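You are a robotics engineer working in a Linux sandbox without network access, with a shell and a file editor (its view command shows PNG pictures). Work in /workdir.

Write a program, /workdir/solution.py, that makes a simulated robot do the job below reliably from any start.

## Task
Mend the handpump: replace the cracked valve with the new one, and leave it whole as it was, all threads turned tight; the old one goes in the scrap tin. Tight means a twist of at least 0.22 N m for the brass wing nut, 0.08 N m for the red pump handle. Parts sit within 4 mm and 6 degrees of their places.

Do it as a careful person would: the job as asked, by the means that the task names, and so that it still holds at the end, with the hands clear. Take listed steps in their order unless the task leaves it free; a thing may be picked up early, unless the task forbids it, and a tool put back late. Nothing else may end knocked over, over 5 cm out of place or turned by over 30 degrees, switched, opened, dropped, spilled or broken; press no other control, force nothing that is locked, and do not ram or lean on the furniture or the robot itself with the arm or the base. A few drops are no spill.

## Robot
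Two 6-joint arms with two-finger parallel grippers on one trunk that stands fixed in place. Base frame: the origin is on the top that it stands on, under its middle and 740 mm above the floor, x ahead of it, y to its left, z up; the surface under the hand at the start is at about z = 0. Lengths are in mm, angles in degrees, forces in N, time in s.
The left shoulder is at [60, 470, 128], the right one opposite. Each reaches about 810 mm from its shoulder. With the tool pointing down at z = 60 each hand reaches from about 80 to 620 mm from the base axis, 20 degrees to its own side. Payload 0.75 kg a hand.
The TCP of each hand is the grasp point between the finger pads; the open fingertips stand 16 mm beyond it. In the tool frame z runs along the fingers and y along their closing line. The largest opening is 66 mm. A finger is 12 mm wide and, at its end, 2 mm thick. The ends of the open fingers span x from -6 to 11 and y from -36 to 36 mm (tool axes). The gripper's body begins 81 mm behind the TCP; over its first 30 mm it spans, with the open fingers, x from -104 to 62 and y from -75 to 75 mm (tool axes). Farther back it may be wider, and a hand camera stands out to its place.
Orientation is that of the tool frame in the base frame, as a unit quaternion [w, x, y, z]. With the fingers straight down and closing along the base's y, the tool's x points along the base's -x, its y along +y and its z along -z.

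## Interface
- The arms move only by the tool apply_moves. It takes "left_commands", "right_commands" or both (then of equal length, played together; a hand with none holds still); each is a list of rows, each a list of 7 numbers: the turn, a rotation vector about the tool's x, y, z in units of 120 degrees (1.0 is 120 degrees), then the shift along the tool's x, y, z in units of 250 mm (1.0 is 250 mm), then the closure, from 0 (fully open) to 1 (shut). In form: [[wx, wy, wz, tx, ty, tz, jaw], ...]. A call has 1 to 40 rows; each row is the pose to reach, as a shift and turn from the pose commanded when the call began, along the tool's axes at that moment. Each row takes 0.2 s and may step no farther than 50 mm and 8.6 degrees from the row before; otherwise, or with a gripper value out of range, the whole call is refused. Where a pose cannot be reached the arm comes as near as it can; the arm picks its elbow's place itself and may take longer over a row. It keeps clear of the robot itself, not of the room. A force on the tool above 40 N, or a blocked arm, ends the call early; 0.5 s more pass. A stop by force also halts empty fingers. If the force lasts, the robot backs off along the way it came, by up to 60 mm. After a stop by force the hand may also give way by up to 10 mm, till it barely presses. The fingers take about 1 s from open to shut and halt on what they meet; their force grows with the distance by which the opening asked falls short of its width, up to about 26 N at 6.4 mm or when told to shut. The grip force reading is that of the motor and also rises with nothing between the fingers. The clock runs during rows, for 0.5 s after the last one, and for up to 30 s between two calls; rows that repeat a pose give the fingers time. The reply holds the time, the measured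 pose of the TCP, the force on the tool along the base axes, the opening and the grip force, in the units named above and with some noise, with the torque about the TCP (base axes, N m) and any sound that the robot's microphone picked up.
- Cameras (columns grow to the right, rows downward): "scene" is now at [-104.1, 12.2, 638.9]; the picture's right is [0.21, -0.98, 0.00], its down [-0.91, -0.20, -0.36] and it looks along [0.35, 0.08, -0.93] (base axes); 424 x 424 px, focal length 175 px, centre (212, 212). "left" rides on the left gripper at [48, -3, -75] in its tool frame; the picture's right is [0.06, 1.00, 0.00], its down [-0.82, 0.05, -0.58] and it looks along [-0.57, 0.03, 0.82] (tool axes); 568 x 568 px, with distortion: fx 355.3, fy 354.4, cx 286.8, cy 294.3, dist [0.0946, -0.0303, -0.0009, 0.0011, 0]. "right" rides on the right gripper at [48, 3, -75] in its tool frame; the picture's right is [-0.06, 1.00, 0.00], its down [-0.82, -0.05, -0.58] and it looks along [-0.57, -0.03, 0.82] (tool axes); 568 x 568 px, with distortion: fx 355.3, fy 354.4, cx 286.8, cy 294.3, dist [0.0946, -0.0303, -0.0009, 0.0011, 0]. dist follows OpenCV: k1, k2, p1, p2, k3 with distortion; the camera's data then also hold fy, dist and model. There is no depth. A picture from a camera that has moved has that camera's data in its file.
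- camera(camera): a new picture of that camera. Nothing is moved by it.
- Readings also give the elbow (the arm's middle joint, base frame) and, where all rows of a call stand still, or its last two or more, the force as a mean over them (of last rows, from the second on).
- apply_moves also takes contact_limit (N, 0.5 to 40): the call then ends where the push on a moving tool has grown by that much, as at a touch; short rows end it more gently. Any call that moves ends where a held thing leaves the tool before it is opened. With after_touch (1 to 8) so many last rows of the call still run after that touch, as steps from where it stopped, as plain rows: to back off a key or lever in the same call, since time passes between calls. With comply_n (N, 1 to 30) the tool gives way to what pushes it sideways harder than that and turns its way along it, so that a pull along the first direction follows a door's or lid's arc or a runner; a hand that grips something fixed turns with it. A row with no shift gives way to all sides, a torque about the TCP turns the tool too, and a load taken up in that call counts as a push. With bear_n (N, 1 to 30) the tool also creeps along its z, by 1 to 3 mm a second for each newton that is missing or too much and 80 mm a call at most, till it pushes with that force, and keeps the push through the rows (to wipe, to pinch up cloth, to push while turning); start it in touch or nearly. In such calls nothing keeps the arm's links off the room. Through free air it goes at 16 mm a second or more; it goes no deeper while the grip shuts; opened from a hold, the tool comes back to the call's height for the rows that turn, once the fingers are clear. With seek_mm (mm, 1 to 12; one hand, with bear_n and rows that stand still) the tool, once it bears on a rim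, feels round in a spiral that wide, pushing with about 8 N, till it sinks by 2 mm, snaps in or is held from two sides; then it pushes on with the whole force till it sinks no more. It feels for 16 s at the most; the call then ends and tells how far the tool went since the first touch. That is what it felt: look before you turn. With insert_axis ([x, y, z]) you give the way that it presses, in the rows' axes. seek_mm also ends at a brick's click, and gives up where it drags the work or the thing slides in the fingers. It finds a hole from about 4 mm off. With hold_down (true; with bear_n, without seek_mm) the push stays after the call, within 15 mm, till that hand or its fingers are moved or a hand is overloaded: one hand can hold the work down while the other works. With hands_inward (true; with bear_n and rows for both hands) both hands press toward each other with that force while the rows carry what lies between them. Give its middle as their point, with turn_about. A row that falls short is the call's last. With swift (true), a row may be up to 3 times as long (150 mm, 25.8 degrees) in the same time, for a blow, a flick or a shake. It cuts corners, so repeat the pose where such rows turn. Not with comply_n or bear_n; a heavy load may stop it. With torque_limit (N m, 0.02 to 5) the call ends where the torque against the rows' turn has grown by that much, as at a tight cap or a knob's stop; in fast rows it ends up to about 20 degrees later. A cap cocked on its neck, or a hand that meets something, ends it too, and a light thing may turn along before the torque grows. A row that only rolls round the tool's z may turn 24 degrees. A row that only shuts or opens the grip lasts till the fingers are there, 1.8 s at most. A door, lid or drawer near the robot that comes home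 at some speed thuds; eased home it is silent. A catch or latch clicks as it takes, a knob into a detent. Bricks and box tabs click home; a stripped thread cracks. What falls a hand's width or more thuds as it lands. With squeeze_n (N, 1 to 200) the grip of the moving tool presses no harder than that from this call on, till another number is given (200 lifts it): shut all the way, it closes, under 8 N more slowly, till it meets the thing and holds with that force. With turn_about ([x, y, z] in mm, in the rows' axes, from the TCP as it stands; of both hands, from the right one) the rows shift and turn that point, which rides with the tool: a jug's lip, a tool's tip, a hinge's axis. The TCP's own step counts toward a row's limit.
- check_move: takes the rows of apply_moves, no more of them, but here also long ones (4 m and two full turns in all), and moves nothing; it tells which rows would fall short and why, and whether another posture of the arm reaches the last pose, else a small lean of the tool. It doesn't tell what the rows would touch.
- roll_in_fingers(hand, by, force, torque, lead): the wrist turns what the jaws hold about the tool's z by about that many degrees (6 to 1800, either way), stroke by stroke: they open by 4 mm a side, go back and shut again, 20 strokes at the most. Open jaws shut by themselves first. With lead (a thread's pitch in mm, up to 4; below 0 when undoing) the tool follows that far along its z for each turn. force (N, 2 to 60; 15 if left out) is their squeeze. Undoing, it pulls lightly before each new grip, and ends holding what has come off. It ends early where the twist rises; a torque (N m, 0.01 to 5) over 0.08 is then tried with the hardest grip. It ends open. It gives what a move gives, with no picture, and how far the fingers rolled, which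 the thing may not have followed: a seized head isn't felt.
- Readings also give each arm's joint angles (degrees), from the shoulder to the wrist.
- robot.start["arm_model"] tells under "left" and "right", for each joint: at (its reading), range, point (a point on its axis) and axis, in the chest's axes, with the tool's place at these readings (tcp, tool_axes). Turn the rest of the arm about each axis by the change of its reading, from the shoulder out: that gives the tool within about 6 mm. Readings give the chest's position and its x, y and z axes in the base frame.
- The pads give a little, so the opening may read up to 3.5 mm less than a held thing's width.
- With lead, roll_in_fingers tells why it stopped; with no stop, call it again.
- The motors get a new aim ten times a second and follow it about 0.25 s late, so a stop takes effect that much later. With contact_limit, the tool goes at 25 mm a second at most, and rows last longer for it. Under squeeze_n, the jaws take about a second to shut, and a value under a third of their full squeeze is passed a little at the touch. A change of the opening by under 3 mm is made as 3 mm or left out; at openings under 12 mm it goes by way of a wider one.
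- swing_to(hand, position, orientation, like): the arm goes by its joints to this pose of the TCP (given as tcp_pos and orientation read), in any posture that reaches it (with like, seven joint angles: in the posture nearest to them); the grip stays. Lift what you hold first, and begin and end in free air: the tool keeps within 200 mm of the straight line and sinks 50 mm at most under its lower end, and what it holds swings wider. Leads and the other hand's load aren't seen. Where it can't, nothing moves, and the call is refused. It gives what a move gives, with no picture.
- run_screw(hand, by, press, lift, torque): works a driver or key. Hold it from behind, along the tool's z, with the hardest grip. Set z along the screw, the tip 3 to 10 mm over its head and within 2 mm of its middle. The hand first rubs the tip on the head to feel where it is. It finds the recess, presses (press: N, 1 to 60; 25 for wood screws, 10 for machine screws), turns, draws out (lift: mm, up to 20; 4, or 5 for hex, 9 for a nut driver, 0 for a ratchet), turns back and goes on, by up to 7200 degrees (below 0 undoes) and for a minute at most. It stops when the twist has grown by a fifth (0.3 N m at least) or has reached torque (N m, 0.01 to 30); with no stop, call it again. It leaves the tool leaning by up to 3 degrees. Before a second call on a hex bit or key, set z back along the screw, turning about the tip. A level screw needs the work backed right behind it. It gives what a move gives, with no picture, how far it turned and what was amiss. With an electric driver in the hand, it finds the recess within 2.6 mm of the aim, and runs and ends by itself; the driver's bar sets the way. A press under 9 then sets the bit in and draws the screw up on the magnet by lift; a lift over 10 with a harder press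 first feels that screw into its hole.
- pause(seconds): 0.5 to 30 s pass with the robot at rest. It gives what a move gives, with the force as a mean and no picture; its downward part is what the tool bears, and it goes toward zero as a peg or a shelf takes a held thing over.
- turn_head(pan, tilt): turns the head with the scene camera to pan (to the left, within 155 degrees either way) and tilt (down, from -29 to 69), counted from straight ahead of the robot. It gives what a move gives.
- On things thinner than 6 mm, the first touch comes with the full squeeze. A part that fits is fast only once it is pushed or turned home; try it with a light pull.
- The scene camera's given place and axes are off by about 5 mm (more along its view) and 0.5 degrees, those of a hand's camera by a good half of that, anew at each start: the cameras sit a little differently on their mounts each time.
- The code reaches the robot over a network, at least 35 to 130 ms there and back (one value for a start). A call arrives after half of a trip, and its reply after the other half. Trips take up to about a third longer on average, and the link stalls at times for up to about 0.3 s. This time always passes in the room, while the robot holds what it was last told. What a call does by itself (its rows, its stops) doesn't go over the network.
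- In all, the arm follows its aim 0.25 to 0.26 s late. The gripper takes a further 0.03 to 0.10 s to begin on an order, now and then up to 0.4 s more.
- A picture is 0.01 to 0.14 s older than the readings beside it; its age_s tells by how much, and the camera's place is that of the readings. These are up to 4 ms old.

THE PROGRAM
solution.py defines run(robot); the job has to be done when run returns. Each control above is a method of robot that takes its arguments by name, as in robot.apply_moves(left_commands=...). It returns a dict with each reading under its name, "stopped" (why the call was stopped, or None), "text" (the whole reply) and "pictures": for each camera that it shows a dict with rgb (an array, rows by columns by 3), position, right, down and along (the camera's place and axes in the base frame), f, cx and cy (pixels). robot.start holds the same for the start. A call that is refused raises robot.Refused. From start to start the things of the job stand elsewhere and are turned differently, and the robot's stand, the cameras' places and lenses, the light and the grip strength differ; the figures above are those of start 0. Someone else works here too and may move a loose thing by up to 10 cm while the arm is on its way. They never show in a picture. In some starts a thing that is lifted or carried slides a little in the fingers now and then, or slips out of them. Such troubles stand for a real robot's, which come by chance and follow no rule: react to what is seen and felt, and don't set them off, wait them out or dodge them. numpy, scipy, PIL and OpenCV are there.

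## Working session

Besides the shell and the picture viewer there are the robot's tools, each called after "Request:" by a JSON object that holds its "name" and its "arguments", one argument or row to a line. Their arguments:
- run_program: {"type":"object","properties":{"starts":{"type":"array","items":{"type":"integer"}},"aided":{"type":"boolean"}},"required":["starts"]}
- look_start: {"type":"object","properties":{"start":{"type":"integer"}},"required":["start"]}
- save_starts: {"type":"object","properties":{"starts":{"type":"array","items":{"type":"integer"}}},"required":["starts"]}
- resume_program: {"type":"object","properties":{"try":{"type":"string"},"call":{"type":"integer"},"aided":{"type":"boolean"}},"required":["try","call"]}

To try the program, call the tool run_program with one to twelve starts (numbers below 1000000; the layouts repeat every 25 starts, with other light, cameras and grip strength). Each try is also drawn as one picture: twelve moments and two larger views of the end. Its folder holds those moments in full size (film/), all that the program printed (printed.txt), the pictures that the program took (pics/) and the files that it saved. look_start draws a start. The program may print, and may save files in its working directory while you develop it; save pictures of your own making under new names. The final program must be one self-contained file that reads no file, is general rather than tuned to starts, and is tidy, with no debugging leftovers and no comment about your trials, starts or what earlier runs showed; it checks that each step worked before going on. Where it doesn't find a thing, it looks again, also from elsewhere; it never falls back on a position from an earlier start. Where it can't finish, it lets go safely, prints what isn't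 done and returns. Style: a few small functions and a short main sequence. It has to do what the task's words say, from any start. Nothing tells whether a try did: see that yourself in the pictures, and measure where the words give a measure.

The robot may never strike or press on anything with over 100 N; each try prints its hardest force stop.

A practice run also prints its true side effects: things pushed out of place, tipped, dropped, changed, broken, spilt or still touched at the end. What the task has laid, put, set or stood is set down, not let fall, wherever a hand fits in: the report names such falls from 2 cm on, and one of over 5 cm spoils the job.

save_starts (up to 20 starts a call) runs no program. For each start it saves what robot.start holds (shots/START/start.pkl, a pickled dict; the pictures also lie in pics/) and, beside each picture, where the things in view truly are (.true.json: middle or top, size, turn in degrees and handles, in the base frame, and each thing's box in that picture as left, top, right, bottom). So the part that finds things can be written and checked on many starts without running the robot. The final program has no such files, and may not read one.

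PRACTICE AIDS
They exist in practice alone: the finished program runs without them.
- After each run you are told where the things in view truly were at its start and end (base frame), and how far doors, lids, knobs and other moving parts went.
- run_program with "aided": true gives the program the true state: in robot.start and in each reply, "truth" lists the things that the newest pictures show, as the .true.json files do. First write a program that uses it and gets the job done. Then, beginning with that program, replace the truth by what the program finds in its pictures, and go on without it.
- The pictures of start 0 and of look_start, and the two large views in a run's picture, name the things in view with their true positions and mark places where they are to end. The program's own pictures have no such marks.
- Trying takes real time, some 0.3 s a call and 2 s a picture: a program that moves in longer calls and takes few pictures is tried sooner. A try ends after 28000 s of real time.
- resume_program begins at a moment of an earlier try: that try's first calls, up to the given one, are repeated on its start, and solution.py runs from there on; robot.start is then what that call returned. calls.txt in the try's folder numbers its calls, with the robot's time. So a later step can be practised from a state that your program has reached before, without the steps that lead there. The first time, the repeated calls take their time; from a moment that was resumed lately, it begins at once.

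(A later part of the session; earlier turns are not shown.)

```bash
cd /workdir; cat src/g_hand*
```

```text
# ---------------------------------------------------------------- taking, carrying and setting down

CORNERS = np.vstack([solid.points for solid in HAND + fingers(66)])
SPOTS = [(-10, 165), (20, 210), (-40, 220), (80, 120), (45, -150), (100, -160), (140, -40), (195, -158), (215, -130), (200, -380), (300, -250), (270, -380)]


def comfort(arm, bench, T, opening, dots):
    """How well the hand can stand at T: with room to the dots and the leaflet, and with its wrist near the robot."""
    corners = apply(T, CORNERS)
    if corners[:, 2].min() < -5 or not arm.reaches(T):
        return -99
    elbow, wrist = apply(inv(arm.origin()), arm.chain(arm.posture(T))[1][[2, 4]])
    links = np.vstack([np.linspace(elbow, wrist, 15), np.linspace(wrist, apply(T, -Z * 90), 5)])
    room = min(clearance(T, opening, dots), bench.leaflet.distance(corners), bench.leaflet.distance(links) - 30)
    return min(room, 22) - arm.wrist(T)[0] / 100 if room > -8 else -99


def free_places(bench, part):
    """The poses in which a part can rest for a while elsewhere on the bare top, the nearest first."""
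    dots, spots = bench.dots(part), sorted((np.linalg.norm(spot - part.pose[:2, 3]), spot) for spot in SPOTS)
    poses = [upright([*spot, 0], a) @ rest for way, spot in spots if way > 15 for a in range(0, 360, 30) for rest in part.rests]
    return [T for T in poses if part.bulk.distance(apply(inv(T), dots)) > 15]


def next_grip(arm, bench, part, holds):
    """The hand and hold to grip a part with. Where arm has no room for one of holds yet, also the places to move it to."""
    dots, grips, goals, places, best = bench.dots(part), [(arm, hold) for hold in holds], [], [], (-90,)

    def suits(hand, hold, T):
        against = hold.mark + 3 * (hand is not arm) + 4 * part.missed.count(hold) * (T is part.pose)
        return comfort(hand, bench, T @ hold.pose, part.opening, dots) - against

    for cost in range(0, 48, 12):
        for score, hand, hold in sorted(((suits(*grip, part.pose) - cost, *grip) for grip in grips), key=lambda g: -g[0])[:12]:
            if score > best[0] and hand.may_go(part.pose @ hold.pose):
                best = score, hand, hold, goals
        if best[0] > -cost or best[1:] and part.over_seat(part.pose):
            break
        places = places or free_places(bench, part)
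        goals = [T for T in places if any(suits(*grip, T) > 5 for grip in grips)]
        grips = [(hand, hold) for hand in bench.arms for hold in part.holds + part.spare if any(suits(hand, hold, T) > 5 for T in goals)]
    if not best[1:]:
        find(arm, bench, part)  # a next try should not start from a misjudged pose
        raise Trouble(f"no hand can get at the {part.name}")
    note("take", part.name, best[1].name, best[0], len(best[3]), H(part.pose @ best[2].pose))  # dev
    return best[1:]


def close_on(arm, part, hold, way_in):
    """Go to a hold on a part by this last shift, and grip; tells whether the part is in the fingers."""
    goal = part.pose @ hold.pose
    arm.move(shift(goal, -way_in))
    arm.settle(shift(goal, -way_in), 2)
    arm.move(goal, mm=10)
    arm.settle(goal, 1.8, 3)
    before = gap(goal, arm.here())  # dev
    width = arm.grip(0)
    note("grip", part.name, hold.width, before, S(arm), tru(part.name, part.pose[:3, 3]))  # dev
    if abs(width - hold.width) < hold.play:
        arm.load, arm.held, arm.narrowest = part, inv(arm.here()) @ part.pose, width - hold.play * 1.7
        arm.held[1, 3] = inv(hold.pose)[1, 3]
    else:
        arm.grip(part.opening)
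    return arm.load is part


def let_go(arm):
    part, arm.load = arm.load, None
    part.pose = levelled(arm.here() @ arm.held)
    arm.grip(part.opening)


def pick_up(arm, bench, part, hold):
    """Go over a part and grip it if it is still there; if not, find it. Tells whether the hand holds it."""
    expected = part.pose
    make_way(arm, bench)
    arm.rise()
    arm.grip(part.opening)
    part.missed.append(hold)
    arm.travel(shift(expected @ hold.pose, Z * 30))
    if not see(arm, part):
        find(arm, bench, part)
    elif np.linalg.norm(gap(expected, part.pose)) < 15 and close_on(arm, part, hold, -Z * 15):
        part.missed.clear()
    return arm.load is part


def take(arm, bench, part, holds=None):
    """Grip a part by one of its holds. If need be, first stand it up or move it to where that can be done."""
    for _ in range(12):
        if arm.load is part:
            return
        hand, hold, goals = next_grip(arm, bench, part, holds or part.holds)
        if pick_up(hand, bench, part, hold) and goals:
            put(hand, bench, goals)
            rest(hand)
    raise Trouble(f"the {part.name} could not be gripped")


def bring(arm, T):
    """Carry the held part to pose T, with its foot above the studs on the way."""
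    goal = T @ inv(arm.held)
    arm.travel(goal, max(HIGH, STUD_TOP + 22 + goal[2, 3] - T[2, 3]))
    arm.settle(goal, 2)


def lower(arm, height):
    """Go straight down till the held part is at this height or stands on something; gives the part's pose."""
    start = arm.here()
    way = (start @ arm.held)[2, 3] - height
    for down in np.arange(2, way + 12, 2):
        arm.move(shift(start, -Z * down))
        sunk = start[2, 3] - arm.here()[2, 3]
        note("  down", down, gap(start, arm.here()) @ carry(pose(start[:3, :3])).T, arm.get("force"))  # dev
        if sunk > way or down > sunk + 12 or arm.get("force")[2] > 5:
            break
    arm.move(shift(arm.here(), -Z))
    return arm.here() @ arm.held


def facing(arm, spots, sides):
    """The poses of the held part, upright at these spots, at which the wrist leans toward these sides."""
    x, y, _ = -inv(arm.held)[:3, 2]
    return [upright([*spot, 0][:3], side - np.degrees(np.arctan2(y, x))) for spot in spots for side in sides]


def best_place(arm, bench, places):
    """Of these poses for the held part, the first that leaves ample room, or else the one that leaves most."""
    part, dots = arm.load, bench.dots(arm.load)

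    def score(T):
        room = comfort(arm, bench, T @ inv(arm.held), part.opening, dots), part.bulk.distance(apply(inv(T), dots))
        return min(*room, 12) - tilt(T) / 5

    for T in sorted(places, key=score, reverse=True)[:12]:
        if score(T) > -90 and arm.may_go(T @ inv(arm.held)):
            note("place", part.name, score(T), P(T), H(T @ inv(arm.held)))  # dev
            return T
    raise Trouble(f"there is no place for the {part.name}")


def set_down(arm, bench, place):
    """Set the held part down at a place just under it, and see where it stands."""
    part = arm.load
    arm.move(shift(place, Z * 8) @ inv(arm.held), mm=8)
    lower(arm, place[2, 3] - 2)
    let_go(arm)
    part.pose[2, 3] = place[2, 3]
    arm.move(shift(arm.here(), Z * 30), mm=10)
    if not see(arm, part):
        find(arm, bench, part)


def put(arm, bench, places):
    place = best_place(arm, bench, places)
    bring(arm, shift(place, Z * 20))
    set_down(arm, bench, place)


def put_aside(arm, bench, part, spots, sides):
    take(arm, bench, part)
    put(arm, bench, facing(arm, spots, sides))


def line_up(arm, goal, eye):
    """Hold the held part at goal, as the camera of the arm eye sees it among the pump parts around its seat."""
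    part = arm.load
    for _ in range(4):
        picture, hand = eye.picture(), [arm.hand()]
        eye.learn(picture, part.around, hand + [(arm.here() @ arm.held, part.shape)])
        T = locate(picture, part, arm.here() @ arm.held, (4, 4, 8, 2, 2, 3), hand)
        if T is None:
            raise Trouble(f"the {part.name} cannot be seen in the hand")
        arm.held = inv(arm.here()) @ T
        note("  line_up", gap(goal, T))  # dev
        if np.abs(gap(goal, T) / [1, 1, 1, .6, .6, 1.5]).max() < 1:
            return
        arm.move(goal @ inv(arm.held), mm=5, deg=3)
        arm.settle(goal @ inv(arm.held), .6, 8)
    if np.abs(gap(goal, arm.here() @ arm.held)).max() > 3:
        raise Trouble(f"the {part.name} does not line up")


def insert(arm, seat, mouth, eye):
    """Lower the held part into its seat, whose mouth is at this height; where it catches, try a little beside."""
    part = arm.load
    for aside in ((0, 0), (0, 0), (0, 0), (0, -1), (0, 1), (1, 0), (-1, 0), (0, 0)):
        line_up(arm, shift(seat, [*aside, mouth + 3 - seat[2, 3]]), eye)
        above, reached = arm.here(), lower(arm, seat[2, 3] + .5)
        reached[2, 3] = max(reached[2, 3], seat[2, 3])
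        seen = locate(eye.picture(), part, reached, (2, 2, 3, 2, 2, 2), [arm.hand()])
        note("insert", part.name, aside, P(reached), tru(part.name, reached[:3, 3]))  # dev
        if seen is not None and part.in_seat(seen):
            return
        arm.move(shift(above, Z * 5), mm=5)
    raise Trouble(f"the {part.name} does not go into its seat")


def leave_seated(arm, eye):
    """Let go of the part just fitted, and see that it stays in its seat."""
    part = arm.load
    let_go(arm)
    if not (see(eye, part, [arm.hand()]) and part.in_seat(part.pose)):
        raise Trouble(f"the {part.name} is not in its seat")
```

```bash
cd /workdir; cat src/d_arm*
```

```text
# ---------------------------------------------------------------- the arm

HIGH = 262  # the height at which a hand clears the whole pump


class Arm:
    """One arm, in the pump's frame. Its readings are off, so it learns their error from pictures of the pump."""

    JOINTS = [0, 1, 3, 4, 5, 6]
    DOUBT = np.array([[.01, .3, .3, 2.3, 1.5, 2],        # joint offsets
                      [.001, .03, .08, .25, .25, .001],  # joint flex for each N m
                      [.25, .25, .25, 2.5, 2.5, 2.5],    # the camera on its mount
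                      [.3, .3, 10, 30, 30, 1.5]])        # the pump on the top
    SAG = np.array([0, .35, .7, .5, .1, 0])              # degrees by which a joint trails its command, at first guess
    SOFT = np.array([0, -.11, -.2, -.6, -.6, 0])         # degrees that a joint gives way for each N m
    WAIST, STRAIGHT, REACH = 75.5, 12, 592               # the limits of the first joint, the elbow and the reach
    LEAST, MOST = np.array([[-60, -100, 20, -150, 14, -168], [74.5, 65, 172, 150, 123, 168]])  # angles that work well
    NOISE = carry(upright(Z * 110)) @ np.diag([.01, .01, .01, .05, .05, .05]) @ carry(upright(Z * 110)).T
    reply = None  # the newest readings, of both arms

    def __init__(self, robot, name):
        self.robot, self.name, Arm.reply = robot, name, robot.start
        model, camera = robot.start["arm_model"][name], robot.start["pictures"][name]
        chest = np.array(robot.start["chest position"])
        self.at, self.point, self.axis = (np.array(model[k], float)[self.JOINTS] for k in ("at", "point", "axis"))
        self.point += chest
        self.axis /= np.linalg.norm(self.axis, axis=1)[:, None]
        self.rest = frame(model["tool_axes"], model["tcp"] + chest)
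        self.mount = inv(self.read()) @ frame([camera[k] for k in ("right", "down", "along")], camera["position"])
        self.load, self.held, self.narrowest = None, None, 0
        self.pump, self.error, self.sightings, self.gains = HOME, np.zeros((4, 6)), [], None
        self.covariance = np.diag(self.DOUBT.ravel() ** 2)
        self.command, self.jaw, self.sag, self.way = self.read(), 0., self.SAG, np.zeros(6)

    def get(self, reading):
        return self.reply[f"{self.name}_{reading}"]

    def read(self):
        w, *v = self.get("orientation")
        angle = 2 * np.degrees(np.arctan2(np.linalg.norm(v), w))
        return pose(rot(np.array(v) / np.linalg.norm(v) * angle), self.get("tcp_pos"))

    def joints(self):
        return self.solve(self.read(), np.array(self.get("joint angles"))[self.JOINTS])

    def chain(self, q):
        """Each joint's axis and place, and the tool's pose, in the base frame."""
        T, axes, points = HOME, [], []
        for point, axis, angle in zip(self.point, self.axis, q - self.at):
            R = rot(axis * angle)
            T = T @ pose(R, point - R @ point)
            axes.append(T[:3, :3] @ axis)
            points.append(apply(T, point))
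        return np.array(axes), np.array(points), T @ self.rest

    def solve(self, goal, q):
        for _ in range(40):
            axes, points, T = self.chain(q)
            miss = np.r_[3 * rotvec(goal[:3, :3] @ T[:3, :3].T), goal[:3, 3] - T[:3, 3]]
            if np.abs(miss).max() < .01:
                break
            J = np.c_[3 * axes, np.radians(np.cross(axes, T[:3, 3] - points))].T
            step = np.linalg.solve(J.T @ J + 1e-3 * np.eye(6), J.T @ miss)
            q = q + step / max(1, np.abs(step).max() / 20)
            q[2] = max(q[2], self.STRAIGHT)
        return q

    def weight(self, q):
        """Rough torque of the arm's own weight on each joint, N m."""
        axes, points, T = self.chain(q)
        masses = (.8, points[1:3].mean(0), 1), (.7, points[3], 2), (.3, points[4], 4), (.8, apply(T, [-10, 0, -110]), 5)
        return sum((np.cross(c - points, -9.81e-3 * m * Z) * axes).sum(1) * (np.arange(6) <= j) for m, c, j in masses)

    def bend(self, q):
        return self.error[0] + self.error[1] * self.weight(q)

    def origin(self):
        return self.pump @ nudge(self.error[3])

    def here(self):
        q = self.joints()
        return inv(self.origin()) @ self.chain(q + self.bend(q))[2]

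    def aim(self, goal, q):
        """Joint readings at which the tool truly stands at goal."""
        true = self.solve(self.origin() @ goal, q)
        return true - self.bend(true - self.bend(true))

    def camera(self, q):
        """The camera's pose at joint readings q, and how each error moves what it sees."""
        axes, points, T = self.chain(q + self.bend(q))
        place = inv(self.origin()) @ T @ self.mount @ nudge(self.error[2])
        twists = carry(inv(self.origin())) @ np.c_[axes, np.radians(np.cross(points, axes))].T
        return place, np.c_[twists, twists * self.weight(q), carry(place), -np.eye(6)]

    def hand(self):
        return self.here(), fingers(self.get("grip_width"))

    def picture(self):
        data = self.robot.camera(camera=self.name)["pictures"][self.name]
        if self.gains is None:
            self.gains = balance(data["rgb"])
        return Picture(data, self.camera(self.joints())[0], [self.hand()], self.gains)

    def learn(self, picture, shape, others=()):
        """Correct the arm's error by a picture, just taken, of pump parts that are in their places."""
        J = self.camera(self.joints())[1]
        T, share, doubt = picture.spot([HOME], shape, J @ self.covariance @ J.T + 16 * self.NOISE, others, FAR)
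        note("learn", self.name, share, gap(upright(Z * 110), T @ upright(Z * 110)))  # dev
        if share > .65:
            self.correct(picture, T, HOME, doubt)
        return share > .65

    def correct(self, picture, seen, true, doubt):
        """Take in that the picture shows a thing at the pose seen which truly is at true, give or take doubt."""
        q, doubt = self.joints(), carry(true) @ doubt @ carry(true).T + self.NOISE
        self.sightings.append((q, inv(picture.place) @ seen @ inv(true), np.linalg.inv(doubt)))
        for _ in range(3):
            H = np.diag(self.DOUBT.ravel() ** -2)
            slope = H @ self.error.ravel()
            for readings, pump, trust in self.sightings:
                place, J = self.camera(readings)
                H, slope = H + J.T @ trust @ J, slope + J.T @ trust @ gap(HOME, place @ pump)
            self.error = self.error - np.linalg.solve(H, slope).reshape(4, 6)
        self.covariance = np.linalg.inv(H)
        picture.place, picture.in_front = self.camera(q)[0], [self.hand()]

    def rows(self, poses):
        return {self.name + "_commands": [[*map(float, gap(self.command, T) / np.repeat([120, 250], 3)), self.jaw] for T in poses]}

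    def send(self, poses, **options):
        """Command these poses, one a row; tells why the call ended early, if it did."""
        for i in range(0, len(poses), 40):
            part = poses[i:i + 40]
            Arm.reply = self.robot.apply_moves(**self.rows(part), **options)
            self.command = part[-1]
            why = self.reply["stopped"] or next((key for key in self.reply if "out of reach" in key), None)
            if why:
                note("STOP", why[:110], S(self), tru(self.load.name, self.here()[:3, 3]) if self.load else "")  # dev
                self.command = self.read()
                return why

    def has_lost(self):
        return self.load and self.get("grip_width") < self.narrowest

    def lead(self, q):
        """The command that brings the joints to q, against their sag and their friction."""
        weight = self.weight(q)
        led = q + self.sag + self.SOFT * weight + self.way * [.3, .09 * max(weight[1], 2), .45, .2, .12, .3]
        led[0] = min(led[0], self.WAIST + 1)
        return self.chain(led)[2]

    def follow(self, path, **options):
        """Go through the true poses of path; tells why that ended early, if it did."""
        q, poses = self.joints(), [self.command]
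        for T in path:
            last, q = q, self.aim(T, q)
            self.way = np.where(np.abs(q - last) > .06, np.sign(q - last), self.way)
            poses += between(poses[-1], self.lead(q), 45, 8.5)
        why = self.send(poses[1:], **options)
        if self.has_lost():
            raise Slipped(f"the {self.load.name} slipped from the {self.name} hand")
        if why and ("force on the tool" in why or "blocked" in why):
            raise Trouble(f"the {self.name} hand met something")
        if why and "left the tool" in why and len(path) > 1:
            passed = np.argmin([np.linalg.norm(gap(self.here(), T)) for T in path[:-1]])
            return self.follow(path[passed + 1:], **options)
        return why

    def move(self, *goals, mm=30, deg=7):
        path = [self.here()]
        for goal in goals:
            path += between(path[-1], goal, mm, deg)
        self.follow(path[1:])

    def misses(self, goal):
        return np.linalg.norm(gap(goal, self.here()).reshape(2, 3), axis=1).max()

    def settle(self, goal, within=1.3, tries=5):
        """Learn the sag here, in free air, till the tool stands at goal."""
        for i in range(tries):
            if np.linalg.norm(self.get("force")) > 20:
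                raise Trouble(f"the {self.name} hand leans on something")
            q = self.joints()
            if self.misses(goal) > 22:  # more than sag: a stop has left the command elsewhere than was thought
                self.sag = self.SAG
                self.command = self.lead(q)
            else:
                self.sag = np.clip(self.sag + (self.aim(goal, q) - q) * (.6 if i else .9), -4, 4)
            if self.misses(goal) < within:
                break
            self.follow([goal])

    def grip(self, width):
        self.jaw = float(np.clip(1 - width / 66, 0, 1))
        self.send([self.command])
        return self.get("grip_width")

    def wrist(self, T):
        """Where the wrist stands from the shoulder with the tool at T."""
        return apply(self.origin() @ T, apply(inv(self.rest), self.point[4])) - self.point[1]

    def posture(self, T):
        return self.aim(T, np.array([50., -10, 110, 0, 70, -70]))

    def reaches(self, T):
        """Whether T suits the joints. The roll keeps to half a turn, so that the short way to a pose is always open."""
        wrist = self.wrist(T)
        if abs(wrap(yaw(T) + 120 * np.sign(self.point[0, 1]))) > 91 or wrist[0] < 0 or np.linalg.norm(wrist) > self.REACH + 10:
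            return False
        q = self.posture(T)
        return np.all((self.LEAST < q) & (q < self.MOST))

    def may_go(self, T):
        """Whether the robot itself finds the way down to T clear of its body."""
        poses = [self.chain(self.aim(G, self.joints()))[2] for G in (self.over(T, HIGH), T)]
        return self.reaches(T) and "every row is in reach" in self.robot.check_move(**self.rows(poses))["text"]

    def over(self, T, height):
        """T raised toward height, as far as the arm reaches."""
        x, y, z = self.wrist(T)
        return shift(T, Z * max(min(height - T[2, 3], np.sqrt(max(self.REACH ** 2 - x * x - y * y, 0)) - z), 0))

    def rise(self, height=HIGH):
        top = self.over(self.here(), height)
        if top[2, 3] > self.here()[2, 3] + 5:
            self.move(top, mm=9 if self.load else 15)

    def travel(self, goal, height=HIGH):
        """Go up to height, across, and down to goal."""
        path = [self.over(T, height) for T in between(self.here(), goal, 20 if self.load else 30, 7)]
        self.rise(height)
        self.follow(path)
        if path[-1][2, 3] > goal[2, 3] + 100 or self.misses(path[-1]) > 18:
            self.settle(path[-1], 3, 2)
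        if path[-1][2, 3] > goal[2, 3]:
            self.move(goal, mm=20)
        if self.misses(goal) > 35:
            raise Trouble(f"the {self.name} arm was held up")

    def view(self, target, side, lean, distance):
        """The tool pose at which the camera has target in the middle of its picture."""
        return tool(target, side, lean, apply(self.mount, Z * distance))

    def look(self, *view):
        self.move(self.view(*view))
        return self.picture()
```

```bash
cd /workdir; ls runs/036_start63/film runs/036_start63/pics | tail -22; python3 - <<'EOF'
from PIL import Image
import glob
fs=sorted(glob.glob('runs/036_start63/film/*'))
print(fs)
p=sorted(glob.glob('runs/036_start63/pics/*_left.png'),key=lambda f:int(f.split('/')[-1].split('_')[0]))[-1]
ims=[Image.open(f).convert('RGB').resize((640,640)) for f in (fs[-1],fs[-2],fs[-3],p)]
W=Image.new('RGB',(1280,1280))
for i,im in enumerate(ims): W.paste(im,(i%2*640,i//2*640))
W.save('v/f63.png')
EOF
```

```text
677_left.json
677_left.png
684_right.json
684_right.png
706_right.json
706_right.png
713_left.json
713_left.png
740_left.json
740_left.png
747_left.json
747_left.png
768_left.json
768_left.png
776_right.json
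776_right.png
788_right.json
788_right.png
797_right.json
797_right.png
806_left.json
806_left.png
['runs/036_start63/film/00_0s.png', 'runs/036_start63/film/01_37s.png', 'runs/036_start63/film/02_88s.png', 'runs/036_start63/film/03_125s.png', 'runs/036_start63/film/04_174s.png', 'runs/036_start63/film/05_266s.png', 'runs/036_start63/film/06_373s.png', 'runs/036_start63/film/07_572s.png', 'runs/036_start63/film/08_668s.png', 'runs/036_start63/film/09_785s.png', 'runs/036_start63/film/10_969s.png', 'runs/036_start63/film/11_1075s.png']
```

View /workdir/v/f63.png

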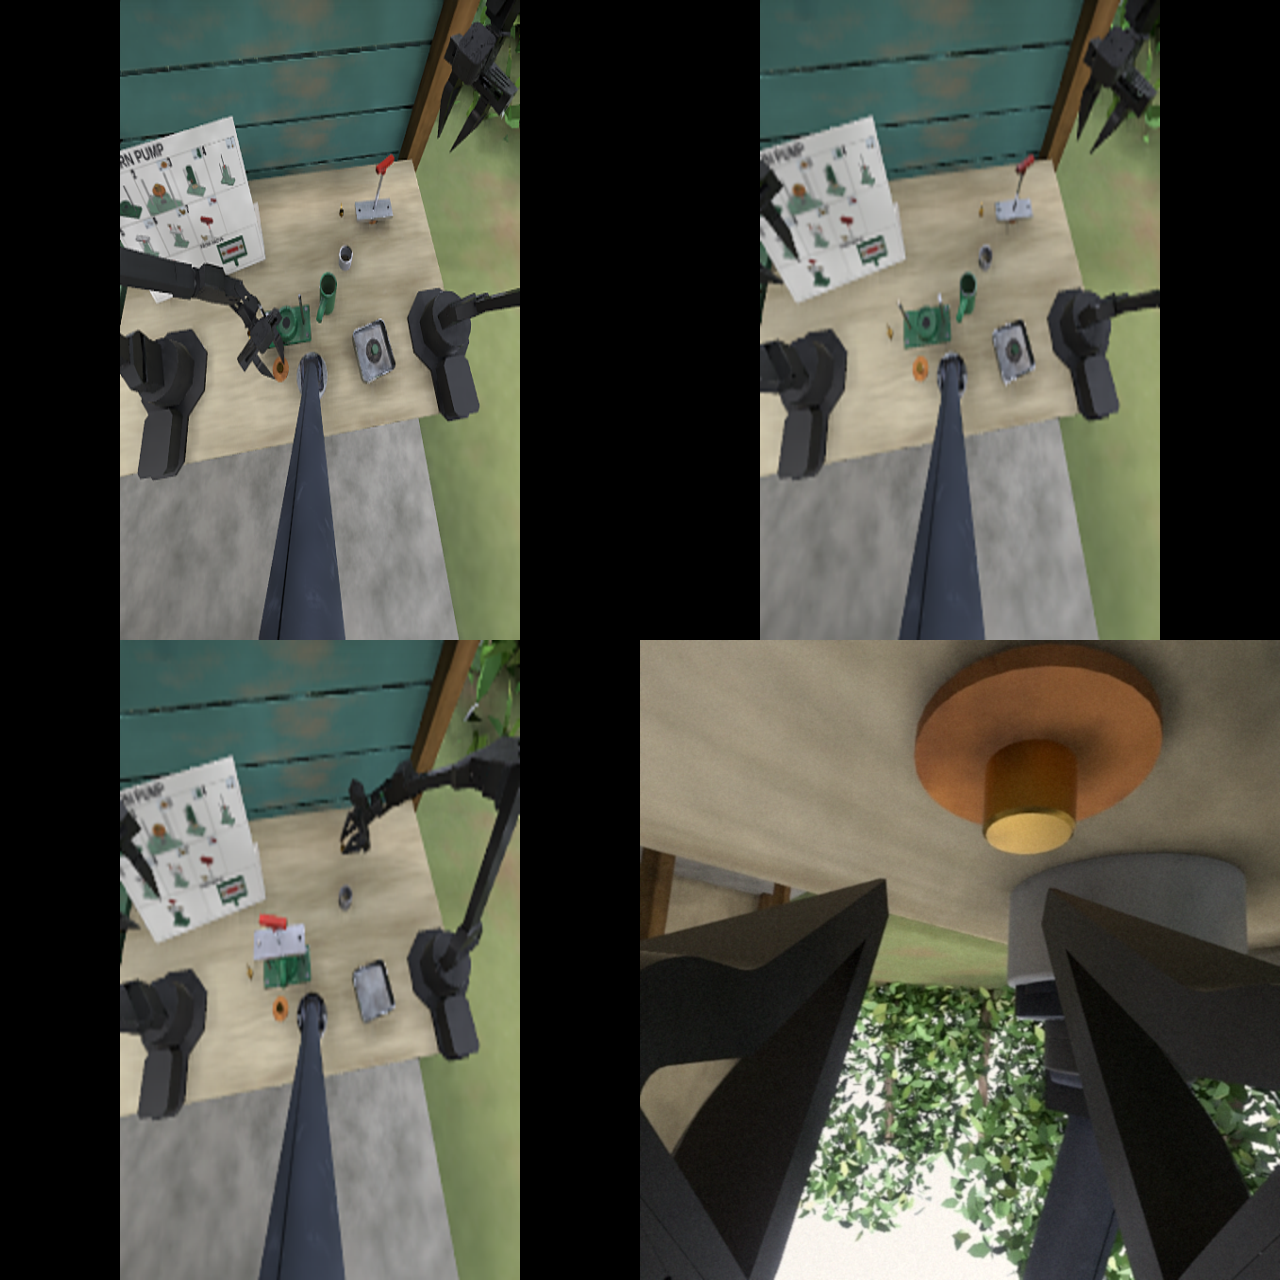

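```bash
cd /workdir; cat src/e_parts*; grep -n "HAND\b" -A8 src/b_shapes* | head -60; grep -n "def clearance" -A14 src/*
```

```text
# ---------------------------------------------------------------- the things on the top

@dataclass(eq=False)
class Hold:
    """A tool pose in a part's frame, the part's width there give or take play, and a mark against choosing it."""
    pose: np.ndarray
    width: float
    play: float = 3
    mark: float = 0


class Part:
    """A loose thing: its last known pose, its seat among the pump parts around, and the ways it can rest on the top.

    It looks the same after a turn by period. The job needs one of its holds; spare ones serve to bring it in reach."""

    def __init__(self, name, shape, period, seat=HOME, around=BASE, holds=(), spare=(), fallen=(), opening=52, more=()):
        self.name, self.shape, self.period, self.rests = name, shape, period, [HOME, *fallen]
        self.seat, self.pose, self.around = seat, seat, around
        self.gap, self.drag = 0, [.08]  # of a nut: how far it stands off the plate, and the twists read while it ran free
        self.holds, self.spare, self.missed, self.opening = list(holds), list(spare), [], opening
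        self.dots = np.vstack([solid.dots for solid in shape])
        self.bulk = Solid(np.vstack([solid.points for solid in [*shape, *more]]))

    def over_seat(self, T):
        return np.linalg.norm((T - self.seat)[:2, 3]) < 10 and T[2, 3] > self.seat[2, 3] - 6 and tilt(T) < 20

    def in_seat(self, T):
        return np.all(np.abs(T - self.seat)[:3, 3] < [7, 7, 2.5]) and tilt(T) < 4


def clearance(T, opening, dots):
    """How far the open hand at T stays from the dots."""
    near = apply(inv(T), dots)
    return min(solid.distance(near) for solid in HAND + fingers(opening))


def lying(shape, *angles):
    """The poses in which a fallen part rests along x, for these angles of tipping and rolling."""
    poses = [pose(rot(Y * tip) @ rot(Z * roll)) for tip, roll in angles]
    return [shift(T, -Z * min(apply(T, solid.points)[:, 2].min() for solid in shape)) for T in poses]


def holds_across(rests, height, *width):
    """Holds on a fallen part at this height of its axis, with the fingertips staying just above the top."""
    return [Hold(inv(rest) @ tool(point, side, lean, (3.5, 0, max(8, 17.5 - point[2]))), *width)
            for rest in rests for point in apply(rest, [Z * height]) for side in (0, 180) for lean in (-42, -20, 0, 20, 45)]


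def holds_around(height, leans, pad, width):
    return [Hold(tool(Z * height, side, lean, pad), width) for side in range(0, 360, 10) for lean in leans]


def knob_holds(*leans):
    return holds_around(14, leans, (3.5, 0, 11), 20.5)


def nut_hold(side):
    """The hold on a nut from this side, near a multiple of 90 degrees from its wings: by the wing tips or by the hub."""
    if round(side / 90) % 2:
        return Hold(tool(Z * 15.5, side, 48, (3, 0, 8)), 38.8, mark=10)
    return Hold(tool(Z * 10.5, side, 48, (3.5, 0, 11)), 16.8)


def wing_hold(side):
    """Like the hold on the hub, but with the fingers lying flat above it, on the wings alone."""
    side = round(side / 180) * 180
    return Hold(tool(Z * 15.5 - 17.5 * heading(side), side, 70, (8.5, 0, 16)), 2, 4)


def handle_hold(side):
    return Hold(tool(Z * 169, side, 55, (3.5, 0, 6)), 17.2, mark=abs(wrap(side - 90, 180)) / 3)


def wing_nut(name, y):
    from_above = [Hold(tool(Z * 15.5, side, lean, (3, 0, 10)), 38.8) for side in (90, 270) for lean in (-25, 0, 25)]
    fallen = lying(NUT, (90, 68), (90, -68), (90, 90), (123, 90), (180, 90))
    return Part(f"{name} wing nut", NUT, 180, upright([0, y, PLATE_TOP], 90), SHELL,
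                [nut_hold(side) for side in (0, 90, 180, 270)], from_above + holds_across(fallen, 15.5, 37.5, 4), fallen)


def barrel():
    spout, fallen = np.vstack([solid.dots for solid in BARREL[1:]]), lying(BARREL, (90, 105), (90, -105))
    spare = holds_around(91, (-20, 21, 42), (3.5, 0, 8), 57) + holds_across(fallen, 46, 57)
    return Part("barrel", BARREL, 360, BARREL_SEAT, BASE, [Hold(tool(Z * 91, 55, 21, (3.5, 0, 8)), 57)],
                [hold for hold in spare if clearance(hold.pose, 66, spout) > 0], fallen, 66)


class Bench:
    """The arms, and what is known to stand on the top."""

    def __init__(self, left, right):
        self.arms, self.nuts = (left, right), {"left": wing_nut("left", STUD), "right": wing_nut("right", -STUD)}
        self.piston = Part("piston", PISTON, 180, PISTON_SEAT, SHELL,
                           [handle_hold(side + skew) for side in (90, -90) for skew in (0, 25, -25)],
                           opening=60, more=[drum(23, 0, HEAD), drum(80, HEAD, HEAD + 12)])
        self.plate, self.barrel = Part("plate", PLATE + HOLES, 180, PLATE_SEAT, BODY), barrel()
        self.old, self.new = (Part(name, shape, 1, VALVE_SEAT, BASE, knob_holds(27), knob_holds(0, 42, 47, 56), opening=40)
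                              for name, shape in (("cracked valve", OLD_VALVE), ("new valve", VALVE)))
        self.tin = Part("scrap tin", TIN, 90, more=[drum(60, 0, 1)])
        self.parts = [*self.nuts.values(), self.piston, self.barrel, self.old, self.new, self.tin]
        self.fixed, self.leaflet, self.clutter = BASE + placed(inv(left.origin()), ROBOT), None, np.zeros((0, 3))

    def dots(self, but):
        return np.vstack([self.clutter, *(solid.dots for solid in self.fixed),
                          *(apply(part.pose, part.bulk.dots) for part in self.parts if part is not but)])
58:HAND = [box((-22, 22), (-75, 75), (-105, -74)), box((35, 62), (-20, 20), (-100, -73)),
59-        box((-104, -40), (-35, 35), (-150, -93)), box((-35, 35), (-30, 30), (-240, -105))]
60-
61-# Each part has its origin under its middle. The pump's frame has the studs along y and x away from the robot.
62-STUD, STUD_TOP, BASE_TOP, COLLAR_TOP, PLATE_TOP, HEAD, PITCH = 60, 156.5, 10.7, 40.5, 147, 24, 1.25
63-BASE = [block(43.75, 84, 0, BASE_TOP, "green", 2.5), Solid(ring(39.7, BASE_TOP) + ring(36.9, COLLAR_TOP), "green"),
64-        drum(4, BASE_TOP, STUD_TOP, y=STUD), drum(4, BASE_TOP, STUD_TOP, y=-STUD)]
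65-BENDS = [ring(10.6, z, x, slant=a, n=16) for x, z, a in
66-         ((-27, 75.2, 90), (-47.6, 75.2, 90), (-59.2, 72.3, 47), (-70.6, 56, 34))]
src/e_parts.py:33:def clearance(T, opening, dots):
src/e_parts.py-34-    """How far the open hand at T stays from the dots."""
src/e_parts.py-35-    near = apply(inv(T), dots)
src/e_parts.py-36-    return min(solid.distance(near) for solid in HAND + fingers(opening))
src/e_parts.py-37-
src/e_parts.py-38-
src/e_parts.py-39-def lying(shape, *angles):
src/e_parts.py-40-    """The poses in which a fallen part rests along x, for these angles of tipping and rolling."""
src/e_parts.py-41-    poses = [pose(rot(Y * tip) @ rot(Z * roll)) for tip, roll in angles]
src/e_parts.py-42-    return [shift(T, -Z * min(apply(T, solid.points)[:, 2].min() for solid in shape)) for T in poses]
src/e_parts.py-43-
src/e_parts.py-44-
src/e_parts.py-45-def holds_across(rests, height, *width):
src/e_parts.py-46-    """Holds on a fallen part at this height of its axis, with the fingertips staying just above the top."""
src/e_parts.py-47-    return [Hold(inv(rest) @ tool(point, side, lean, (3.5, 0, max(8, 17.5 - point[2]))), *width)
```

```bash
cd /workdir; cat t_plan.py | head -40; ./lg 36 60 "." 200 10 end | head -40
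```

```text
# planner on displaced / fallen parts (kinematic)
import sys,time
from dry import *
rng=np.random.default_rng(int(sys.argv[2]));what=sys.argv[1];N=int(sys.argv[3])
log=[];patch('note',lambda *a:log.append('%s%s:%.0f'%(a[2][0],'>' if a[4] else '!',a[3])+'(%s)'%re.sub(r'p\[.*\] side | lean','',a[5])) if a[0]=='take' else log.append('@%s t%s(%s)'%(re.sub(r'\. +',',',a[3][2:].split(']')[0].strip())[:-3],a[3].split('tilt ')[1][:-3],re.sub(r'p\[.*\] side | lean','',a[4]))) if a[0]=='place' else None)
for i in range(N):
    s=int(rng.integers(25));S0.update(s=s,bench=None,arms=[],rows=0)
    L,R=Arm(Rb,'left'),Arm(Rb,'right');b=prog.survey(L,R)
    b.nuts['left'].pose=upright([40,135,0],100);b.nuts['right'].pose=upright([300,-250,0],-90);b.piston.pose=upright([270,-380,0],25);b.old.pose=b.tin.pose
    b.barrel.pose=upright([45,-150,0],-35)
    part,arm={'barrel':(b.barrel,L),'valve':(b.new,L),'nutL':(b.nuts['left'],L),'nutR':(b.nuts['right'],R),'piston':(b.piston,R)}[what.rstrip('_')]
    home=part.pose
    while True:
        rest=part.rests[1+int(rng.integers(len(part.rests)-1))] if what[-1]=='_' else HOME
        T=upright(home[:3,3]+heading(rng.uniform(0,360))*rng.uniform(40,100),rng.uniform(0,360) if what[-1]=='_' else yaw(home)+rng.uniform(-30,30))@rest
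        if part.bulk.distance(apply(inv(T),b.dots(part)))>8 and b.leaflet.distance(apply(T,part.bulk.dots))>5 and min(x.distance(T[None,:3,3]+Z*5) for x in [*placed(pose(p=-O),ROBOT),*BASE,*placed(b.tin.pose,[b.tin.bulk])])>10: break
    part.pose=T;log.clear();t=time.time()
    try: prog.take(arm,b,part);r='ok'
    except Trouble as e: r='FAIL '+str(e)[:22]
    print(s,T[:2,3].astype(int),'t%.0f'%tilt(T),'%4.0f'%np.degrees(np.arctan2(T[1,2],T[0,2])) if what[-1]=='_' else '',r,'%.0fs'%(time.time()-t),' '.join(log)[:150])
for (tag,k),v in S0['worst'].items():
    if v[0]<3 and 'look_out' not in tag: print(tag,'|',k,'%.0f'%v[0],'s%d'%v[1],*v[2:])
1252.6 c971 CHECKPOINT 10
1252.6 c972 take left nut left 19.95 0 p[-25.9 200. 20.2] side 21 lean 48
1260.1 c977 PIC 133 left
1260.1 c977 see left nut 0.81 [0.13 0.02 -0.88 0.64 0.56 -0.12] ([-30.9 198.7 -0.4] yaw 20.5 t0.1) T[nut [-30, 198, 12] yaw -160.0 t0 z [0.0, 23.0]]
1263.5 c980 grip left nut 16.80 [0.05 -0.06 -0.09 -0.32 0.14 0.68] p[-27. 199.7 19.5] side 21 lean 48 F[1.4, -0.6, 2.2] M[0.05, -0.04, 0.05] w16.8/31.6 T[nut [-30, 197, 12] yaw -160.0 t0 z [0.0, 23.0]
1268.9 c981 SOUND heard thud
1268.9 c981 STOP  25 (left hand): the held thing left the tool p[-27.8 200.4 236.7] side 21 lean 48 F[0.1, 0.1, -1.0] M[-0.03, -0.07, 0.01] w0.0/20.2 T[nut [-34, 253, 9] yaw 171.0 t90 z [-7.0, 24.0]]
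1268.9 c981 TROUBLE the left nut slipped from the left hand p[-27.8 200.4 236.7] side 21 lean 48 F[0.1, 0.1, -1.0] M[-0.03, -0.07, 0.01] w0.0/20.2
1270.3 c983 PIC 134 left
1273.9 c986 PIC 135 left
1273.9 c986 spot left nut 0.70 149.02 1.00 ([-31.3 249.2 0. ] yaw 165.8 t0.2) T[nut [-34, 253, 9] yaw 171.0 t90 z [-7.0, 24.0]]
1273.9 c986 spot left nut 0.83 279.50 0.93 ([-36.8 241. 9. ] yaw 83.8 t90.0) T[nut [-34, 253, 9] yaw 171.0 t90 z [-7.0, 24.0]]
1273.9 c986 spot left nut 0.83 112.83 0.93 ([-33.9 241. 9. ] yaw 78.3 t89.9) T[nut [-34, 253, 9] yaw 171.0 t90 z [-7.0, 24.0]]
1273.9 c986 spot left nut 0.72 172.31 0.93 ([-36.7 240.9 9. ] yaw 10.7 t90.0) T[nut [-34, 253, 9] yaw 171.0 t90 z [-7.0, 24.0]]
1273.9 c986 spot left nut 0.52 130.05 0.98 ([-31. 245.3 14.1] yaw 17.6 t123.1) T[nut [-34, 253, 9] yaw 171.0 t90 z [-7.0, 24.0]]
1273.9 c986 spot left nut 0.59 110.95 1.00 ([-27.3 249.1 22.5] yaw -15.5 t180.0) T[nut [-34, 253, 9] yaw 171.0 t90 z [-7.0, 24.0]]
1273.9 c986 found left nut ([-36.8 241. 9. ] yaw 83.8 t90.0) T[nut [-34, 253, 9] yaw 171.0 t90 z [-7.0, 24.0]]
1273.9 c987 PIC 136 left
1273.9 c987 spot left nut 0.58 138.95 1.00 ([-33.2 253.1 -0. ] yaw 31.1 t0.2) T[nut [-34, 253, 9] yaw 171.0 t90 z [-7.0, 24.0]]
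1273.9 c987 spot left nut 0.79 218.37 0.91 ([-39.3 244.1 8.9] yaw 83.5 t90.1) T[nut [-34, 253, 9] yaw 171.0 t90 z [-7.0, 24.0]]
1273.9 c987 spot left nut 0.74 115.00 0.92 ([-39.6 244.1 9. ] yaw 90.8 t90.0) T[nut [-34, 253, 9] yaw 171.0 t90 z [-7.0, 24.0]]
1273.9 c987 spot left nut 0.72 150.99 0.92 ([-38.6 244. 9.1] yaw -76.3 t90.0) T[nut [-34, 253, 9] yaw 171.0 t90 z [-7.0, 24.0]]
1273.9 c987 spot left nut 0.58 19.97 0.98 ([-40.5 241.1 14.1] yaw 8.4 t122.9) T[nut [-34, 253, 9] yaw 171.0 t90 z [-7.0, 24.0]]
1273.9 c987 spot left nut 0.64 127.58 1.00 ([-29.7 252.7 22.5] yaw 9.4 t179.9) T[nut [-34, 253, 9] yaw 171.0 t90 z [-7.0, 24.0]]
1273.9 c987 found left nut ([-39.3 244.1 8.9] yaw 83.5 t90.1) T[nut [-34, 253, 9] yaw 171.0 t90 z [-7.0, 24.0]]
1273.9 c987 TROUBLE no hand can get at the left nut p[64.8 231.5 274.4] side -154 lean 9 F[-0.4, 1.1, -1.3] w52.1/0.1
1273.9 c988 PIC 137 left
1273.9 c988 spot left nut 0.55 141.07 0.96 ([-33.6 254. -0. ] yaw -8.2 t0.1) T[nut [-34, 253, 9] yaw 171.0 t90 z [-7.0, 24.0]]
1273.9 c988 spot left nut 0.87 177.18 0.90 ([-39. 244.8 9. ] yaw 83.3 t90.1) T[nut [-34, 253, 9] yaw 171.0 t90 z [-7.0, 24.0]]
1273.9 c988 spot left nut 0.83 95.61 0.90 ([-39.8 245. 8.9] yaw 89.6 t90.0) T[nut [-34, 253, 9] yaw 171.0 t90 z [-7.0, 24.0]]
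1273.9 c988 spot left nut 0.71 113.28 0.90 ([-39.9 245.2 9. ] yaw -131.6 t90.0) T[nut [-34, 253, 9] yaw 171.0 t90 z [-7.0, 24.0]]
1273.9 c988 spot left nut 0.62 78.88 0.90 ([-32.5 249.4 14.1] yaw 17.4 t123.1) T[nut [-34, 253, 9] yaw 171.0 t90 z [-7.0, 24.0]]
1273.9 c988 spot left nut 0.75 145.77 1.00 ([-32.1 253.2 22.5] yaw -10.0 t179.9) T[nut [-34, 253, 9] yaw 171.0 t90 z [-7.0, 24.0]]
1273.9 c988 found left nut ([-39. 244.8 9. ] yaw 83.3 t90.1) T[nut [-34, 253, 9] yaw 171.0 t90 z [-7.0, 24.0]]
1273.9 c988 TROUBLE no hand can get at the left nut p[64.8 231.5 274.4] side -154 lean 9 F[-0.4, 1.1, -1.3] w52.1/0.1
1273.9 c989 PIC 138 left
1273.9 c989 spot left nut 0.68 133.19 0.96 ([-33.7 254. -0. ] yaw -8.9 t0.1) T[nut [-34, 253, 9] yaw 171.0 t90 z [-7.0, 24.0]]
1273.9 c989 spot left nut 0.74 189.33 0.91 ([-38.5 245. 9. ] yaw 85.2 t90.0) T[nut [-34, 253, 9] yaw 171.0 t90 z [-7.0, 24.0]]
1273.9 c989 spot left nut 0.83 113.55 0.90 ([-40.6 245.5 9. ] yaw 87.7 t90.0) T[nut [-34, 253, 9] yaw 171.0 t90 z [-7.0, 24.0]]
1273.9 c989 spot left nut 0.82 130.50 0.90 ([-39.1 245.1 9.1] yaw -101.6 t90.0) T[nut [-34, 253, 9] yaw 171.0 t90 z [-7.0, 24.0]]
```

```bash
cd /workdir; ./lg 36 54 "TROUBLE|insert|take|grip|STOP|see barrel.*z \[3[4-6]|found" 190 7 end | head -30; echo; ./lg 36 62 "TROUBLE|insert|take|grip|STOP|line_up|found" 190 7 8 | head -30
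```

```text
1089.8 c764 take barrel left 20.21 0 p[41.1 -149.8 99.7] side 20 lean 21
1103.2 c773 grip barrel 57 [0.07 -0.01 -0.29 -0.09 -0.5 1.51] p[39.8 -148.7 97.8] side 20 lean 21 F[1.3, 0.0, 4.4] M[-0.02, 0.0, 0.02] w57.4/33.3 T[barrel [19, -136, 50] yaw -123.0 t0 z [0.0
1155.8 c826 insert barrel (0, 0) ([-1.8 -8.2 40.4] yaw 0.3 t1.6) T[barrel [-25, -6, 88] yaw -80.0 t7 z [31.0, 144.0]]
1157.6 c828 see barrel 0.73 [6.13 -3.79 -2.44 5.28 8.59 -1.28] ([4.3 9.4 45.2] yaw -2.3 t7.6) T[barrel [-23, -1, 92] yaw -77.0 t9 z [34.0, 150.0]]
1185.3 c861 insert barrel (0, 0) ([1. -8.3 41.4] yaw 0.2 t1.8) T[barrel [-22, -16, 91] yaw -66.0 t0 z [41.0, 141.0]]
1202.8 c883 see barrel 0.69 [0.41 0.1 -0.18 -0.22 0.54 0.03] ([0. -1.7 35.7] yaw -0.4 t0.2) T[barrel [-21, -15, 85] yaw -57.0 t1 z [35.0, 136.0]]
1202.8 c883 insert barrel (0, 0) ([0.2 -2.2 35.6] yaw -0.3 t0.5) T[barrel [-21, -15, 85] yaw -57.0 t1 z [35.0, 136.0]]
1222.9 c905 TROUBLE the barrel is not in its seat p[-1. -11.8 129.6] side 81 lean 35 F[-1.4, 0.4, -0.3] w65.9/0.1
1231.2 c909 take barrel left 13.40 0 p[-2.1 -24. 130.9] side 55 lean 21
1239.0 c915 see barrel 0.40 [-1.56 0.56 12.09 -1.41 19.89 0.99] ([-3.3 -3.7 32.1] yaw 12.3 t1.7) T[barrel [-20, -16, 85] yaw -50.0 t0 z [35.0, 135.0]]
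1254.2 c925 found barrel ([-1.1 0.2 34.8] yaw 40.2 t0.0) T[barrel [-20, -16, 85] yaw -50.0 t0 z [35.0, 135.0]]
1254.2 c926 take barrel left 4.28 29 p[-1.3 -0.2 134.6] side 70 lean 21
1264.2 c931 see barrel 0.76 [0.17 -0.2 0.14 0.52 -0.62 -0.01] ([-0.3 0.1 34.8] yaw 40.3 t0.3) T[barrel [-20, -16, 85] yaw -50.0 t0 z [35.0, 135.0]]
1268.4 c934 grip barrel 57 [-0.17 0.03 -0.33 0.38 0.51 0.13] p[-0.5 -0.7 134.1] side 71 lean 21 F[0.5, 0.9, 7.0] M[0.15, 0.03, -0.05] w57.8/33.2 T[barrel [-19, -17, 85] yaw -50.0 t0 z [35.0,
1295.2 c955 take barrel left 20.11 0 p[74.5 117.9 99. ] side 55 lean 21
1305.5 c963 grip barrel 57 [0.11 -0.13 -0.4 0.09 0.11 -0.27] p[75.4 118.6 98.7] side 54 lean 21 F[0.9, 0.2, 5.2] M[0.08, -0.03, 0.03] w57.5/32.7 T[barrel [51, 118, 50] yaw -90.0 t0 z [0.0, 1
1346.8 c1000 see barrel 0.76 [0.14 -0.27 -0.44 0.78 -1.07 -0.33] ([0.2 -5.3 35.9] yaw 0.5 t0.3) T[barrel [-25, -3, 85] yaw -89.0 t1 z [35.0, 136.0]]
1346.8 c1000 insert barrel (0, 0) ([-0.6 -4.2 36.2] yaw 0.9 t0.6) T[barrel [-25, -3, 85] yaw -89.0 t1 z [35.0, 136.0]]
1366.1 c1022 see barrel 0.44 [-0.05 0.21 4.81 5.43 2.43 0.16] ([1.2 -6.5 12.2] yaw 5.4 t0.2) T[barrel [-25, -4, 85] yaw -83.0 t0 z [35.0, 135.0]]
1366.1 c1022 TROUBLE the barrel is not in its seat p[-4. -5.4 109.8] side 56 lean 23 F[-0.2, -0.7, -0.6] w66.0/0.1
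1374.0 c1026 take barrel left 9.82 0 p[-4.4 -9.3 111.8] side 56 lean 21
1382.6 c1032 see barrel 0.16 [-0.12 -0.04 2.66 3.26 0.5 0.05] ([-0.9 -8.4 12.1] yaw 3.3 t0.1) T[barrel [-25, -5, 85] yaw -81.0 t0 z [35.0, 135.0]]
1403.8 c1044 found barrel ([0.1 -0.7 34.8] yaw 8.9 t0.0) T[barrel [-25, -5, 85] yaw -81.0 t0 z [35.0, 135.0]]
1403.8 c1045 take barrel left 10.39 0 p[-0.1 -1.1 134.5] side 64 lean 21
1411.1 c1050 see barrel 0.70 [0.21 -0.16 -0.06 -0.1 0.47 0.06] ([-0.1 -0.3 34.9] yaw 8.8 t0.3) T[barrel [-25, -5, 85] yaw -81.0 t0 z [35.0, 135.0]]
1415.3 c1053 grip barrel 57 [0.22 -0.31 0.02 -0.03 1.05 -0.27] p[0.4 -0.9 134.4] side 63 lean 21 F[-1.2, 2.2, 5.9] M[0.01, -0.04, 0.0] w57.5/32.6 T[barrel [-24, -5, 85] yaw -82.0 t1 z [35.0,
1452.5 c1087 see barrel 0.76 [0.59 -0.06 -0.48 0.08 0.69 0.32] ([0.8 -2.4 36. ] yaw -0.3 t0.2) T[barrel [-24, -2, 85] yaw -91.0 t1 z [35.0, 136.0]]
1452.5 c1087 insert barrel (0, 0) ([0.8 -3.1 35.6] yaw 0.2 t0.5) T[barrel [-24, -2, 85] yaw -91.0 t1 z [35.0, 136.0]]
1471.9 c1109 see barrel 0.48 [0.23 0.01 -5.05 1.88 9.04 -0.06] ([-1.2 0.2 12.8] yaw -5.1 t0.2) T[barrel [-25, -3, 85] yaw -87.0 t0 z [35.0, 135.0]]
1471.9 c1109 TROUBLE the barrel is not in its seat p[-2.6 -5.2 111.6] side 55 lean 21 F[0.4, -0.7, 0.6] w66.0/0.1

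1029.2 c753 take barrel left 20.19 0 p[43.5 -153.1 99.9] side 21 lean 21
1042.3 c763 grip barrel 57 [0.07 0.03 0.28 0.96 -0.11 0.56] p[42.2 -152.6 99.4] side 20 lean 21 F[0.3, 4.7, 0.4] M[0.03, -0.02, -0.06] w57.5/32.2 T[barrel [22, -139, 50] yaw -124.0 t0 z [0.0
1056.7 c771 line_up [0.15 0.28 -1.92 1.17 -0. 11.12]
1060.0 c775 line_up [-0.9 0.28 -0.18 -0.27 -0.76 0.69]
1067.0 c784 line_up [-0.03 0.08 -3.11 0.39 -0.2 0.15]
1068.5 c786 line_up [0.3 -0.23 -4.53 -0.1 0.42 -0.93]
1081.2 c802 insert barrel (0, 0) ([-0.7 -4.4 41.7] yaw -0.1 t0.9) T[barrel [-26, -6, 91] yaw -79.0 t2 z [39.0, 143.0]]
1082.6 c804 line_up [2.25 -0.98 10.8 1.52 4.1 2.32]
1087.7 c810 line_up [0.47 -0.04 -3.49 0.36 0.56 -0.02]
1092.4 c816 line_up [0.19 -0.3 -5.07 -0.33 -0.17 0.05]
1100.3 c826 line_up [-0.27 -0.13 -5.59 -1.12 0.05 0.79]
1115.3 c845 insert barrel (0, 0) ([0.4 -3.7 36.3] yaw -0.4 t1.0) T[barrel [-24, -8, 85] yaw -76.0 t2 z [34.0, 137.0]]
1117.1 c847 TROUBLE the barrel is not in its seat p[-0.5 -1.3 133.9] side 69 lean 23 F[-0.2, 0.8, 0.3] w66.0/0.0
1124.8 c851 take barrel left 19.50 0 p[2.1 -7.6 135.7] side 65 lean 21
1135.8 c860 grip barrel 57 [-0.15 -0.25 -0.17 0.32 1.05 -1.24] p[0.8 -0.6 135.2] side 69 lean 21 F[-2.2, 2.4, 3.8] M[-0.07, 0.08, -0.02] w57.5/31.9 T[barrel [-23, -7, 85] yaw -76.0 t0 z [35.
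1150.2 c868 line_up [-2.2 1.07 1.47 -1.5 -5.17 9.92]
1158.4 c878 line_up [0.11 -0.4 -2.6 1.67 -1.78 1.57]
1163.0 c884 line_up [-0.08 0.02 1.9 -1.14 0.61 0.24]
1164.4 c886 line_up [0.11 -0.07 -0.51 0.99 0.58 -0.19]
1173.6 c898 insert barrel (0, 0) ([0.8 -2.8 35.7] yaw -0.3 t0.6) T[barrel [-25, -2, 85] yaw -90.0 t1 z [34.0, 136.0]]
```

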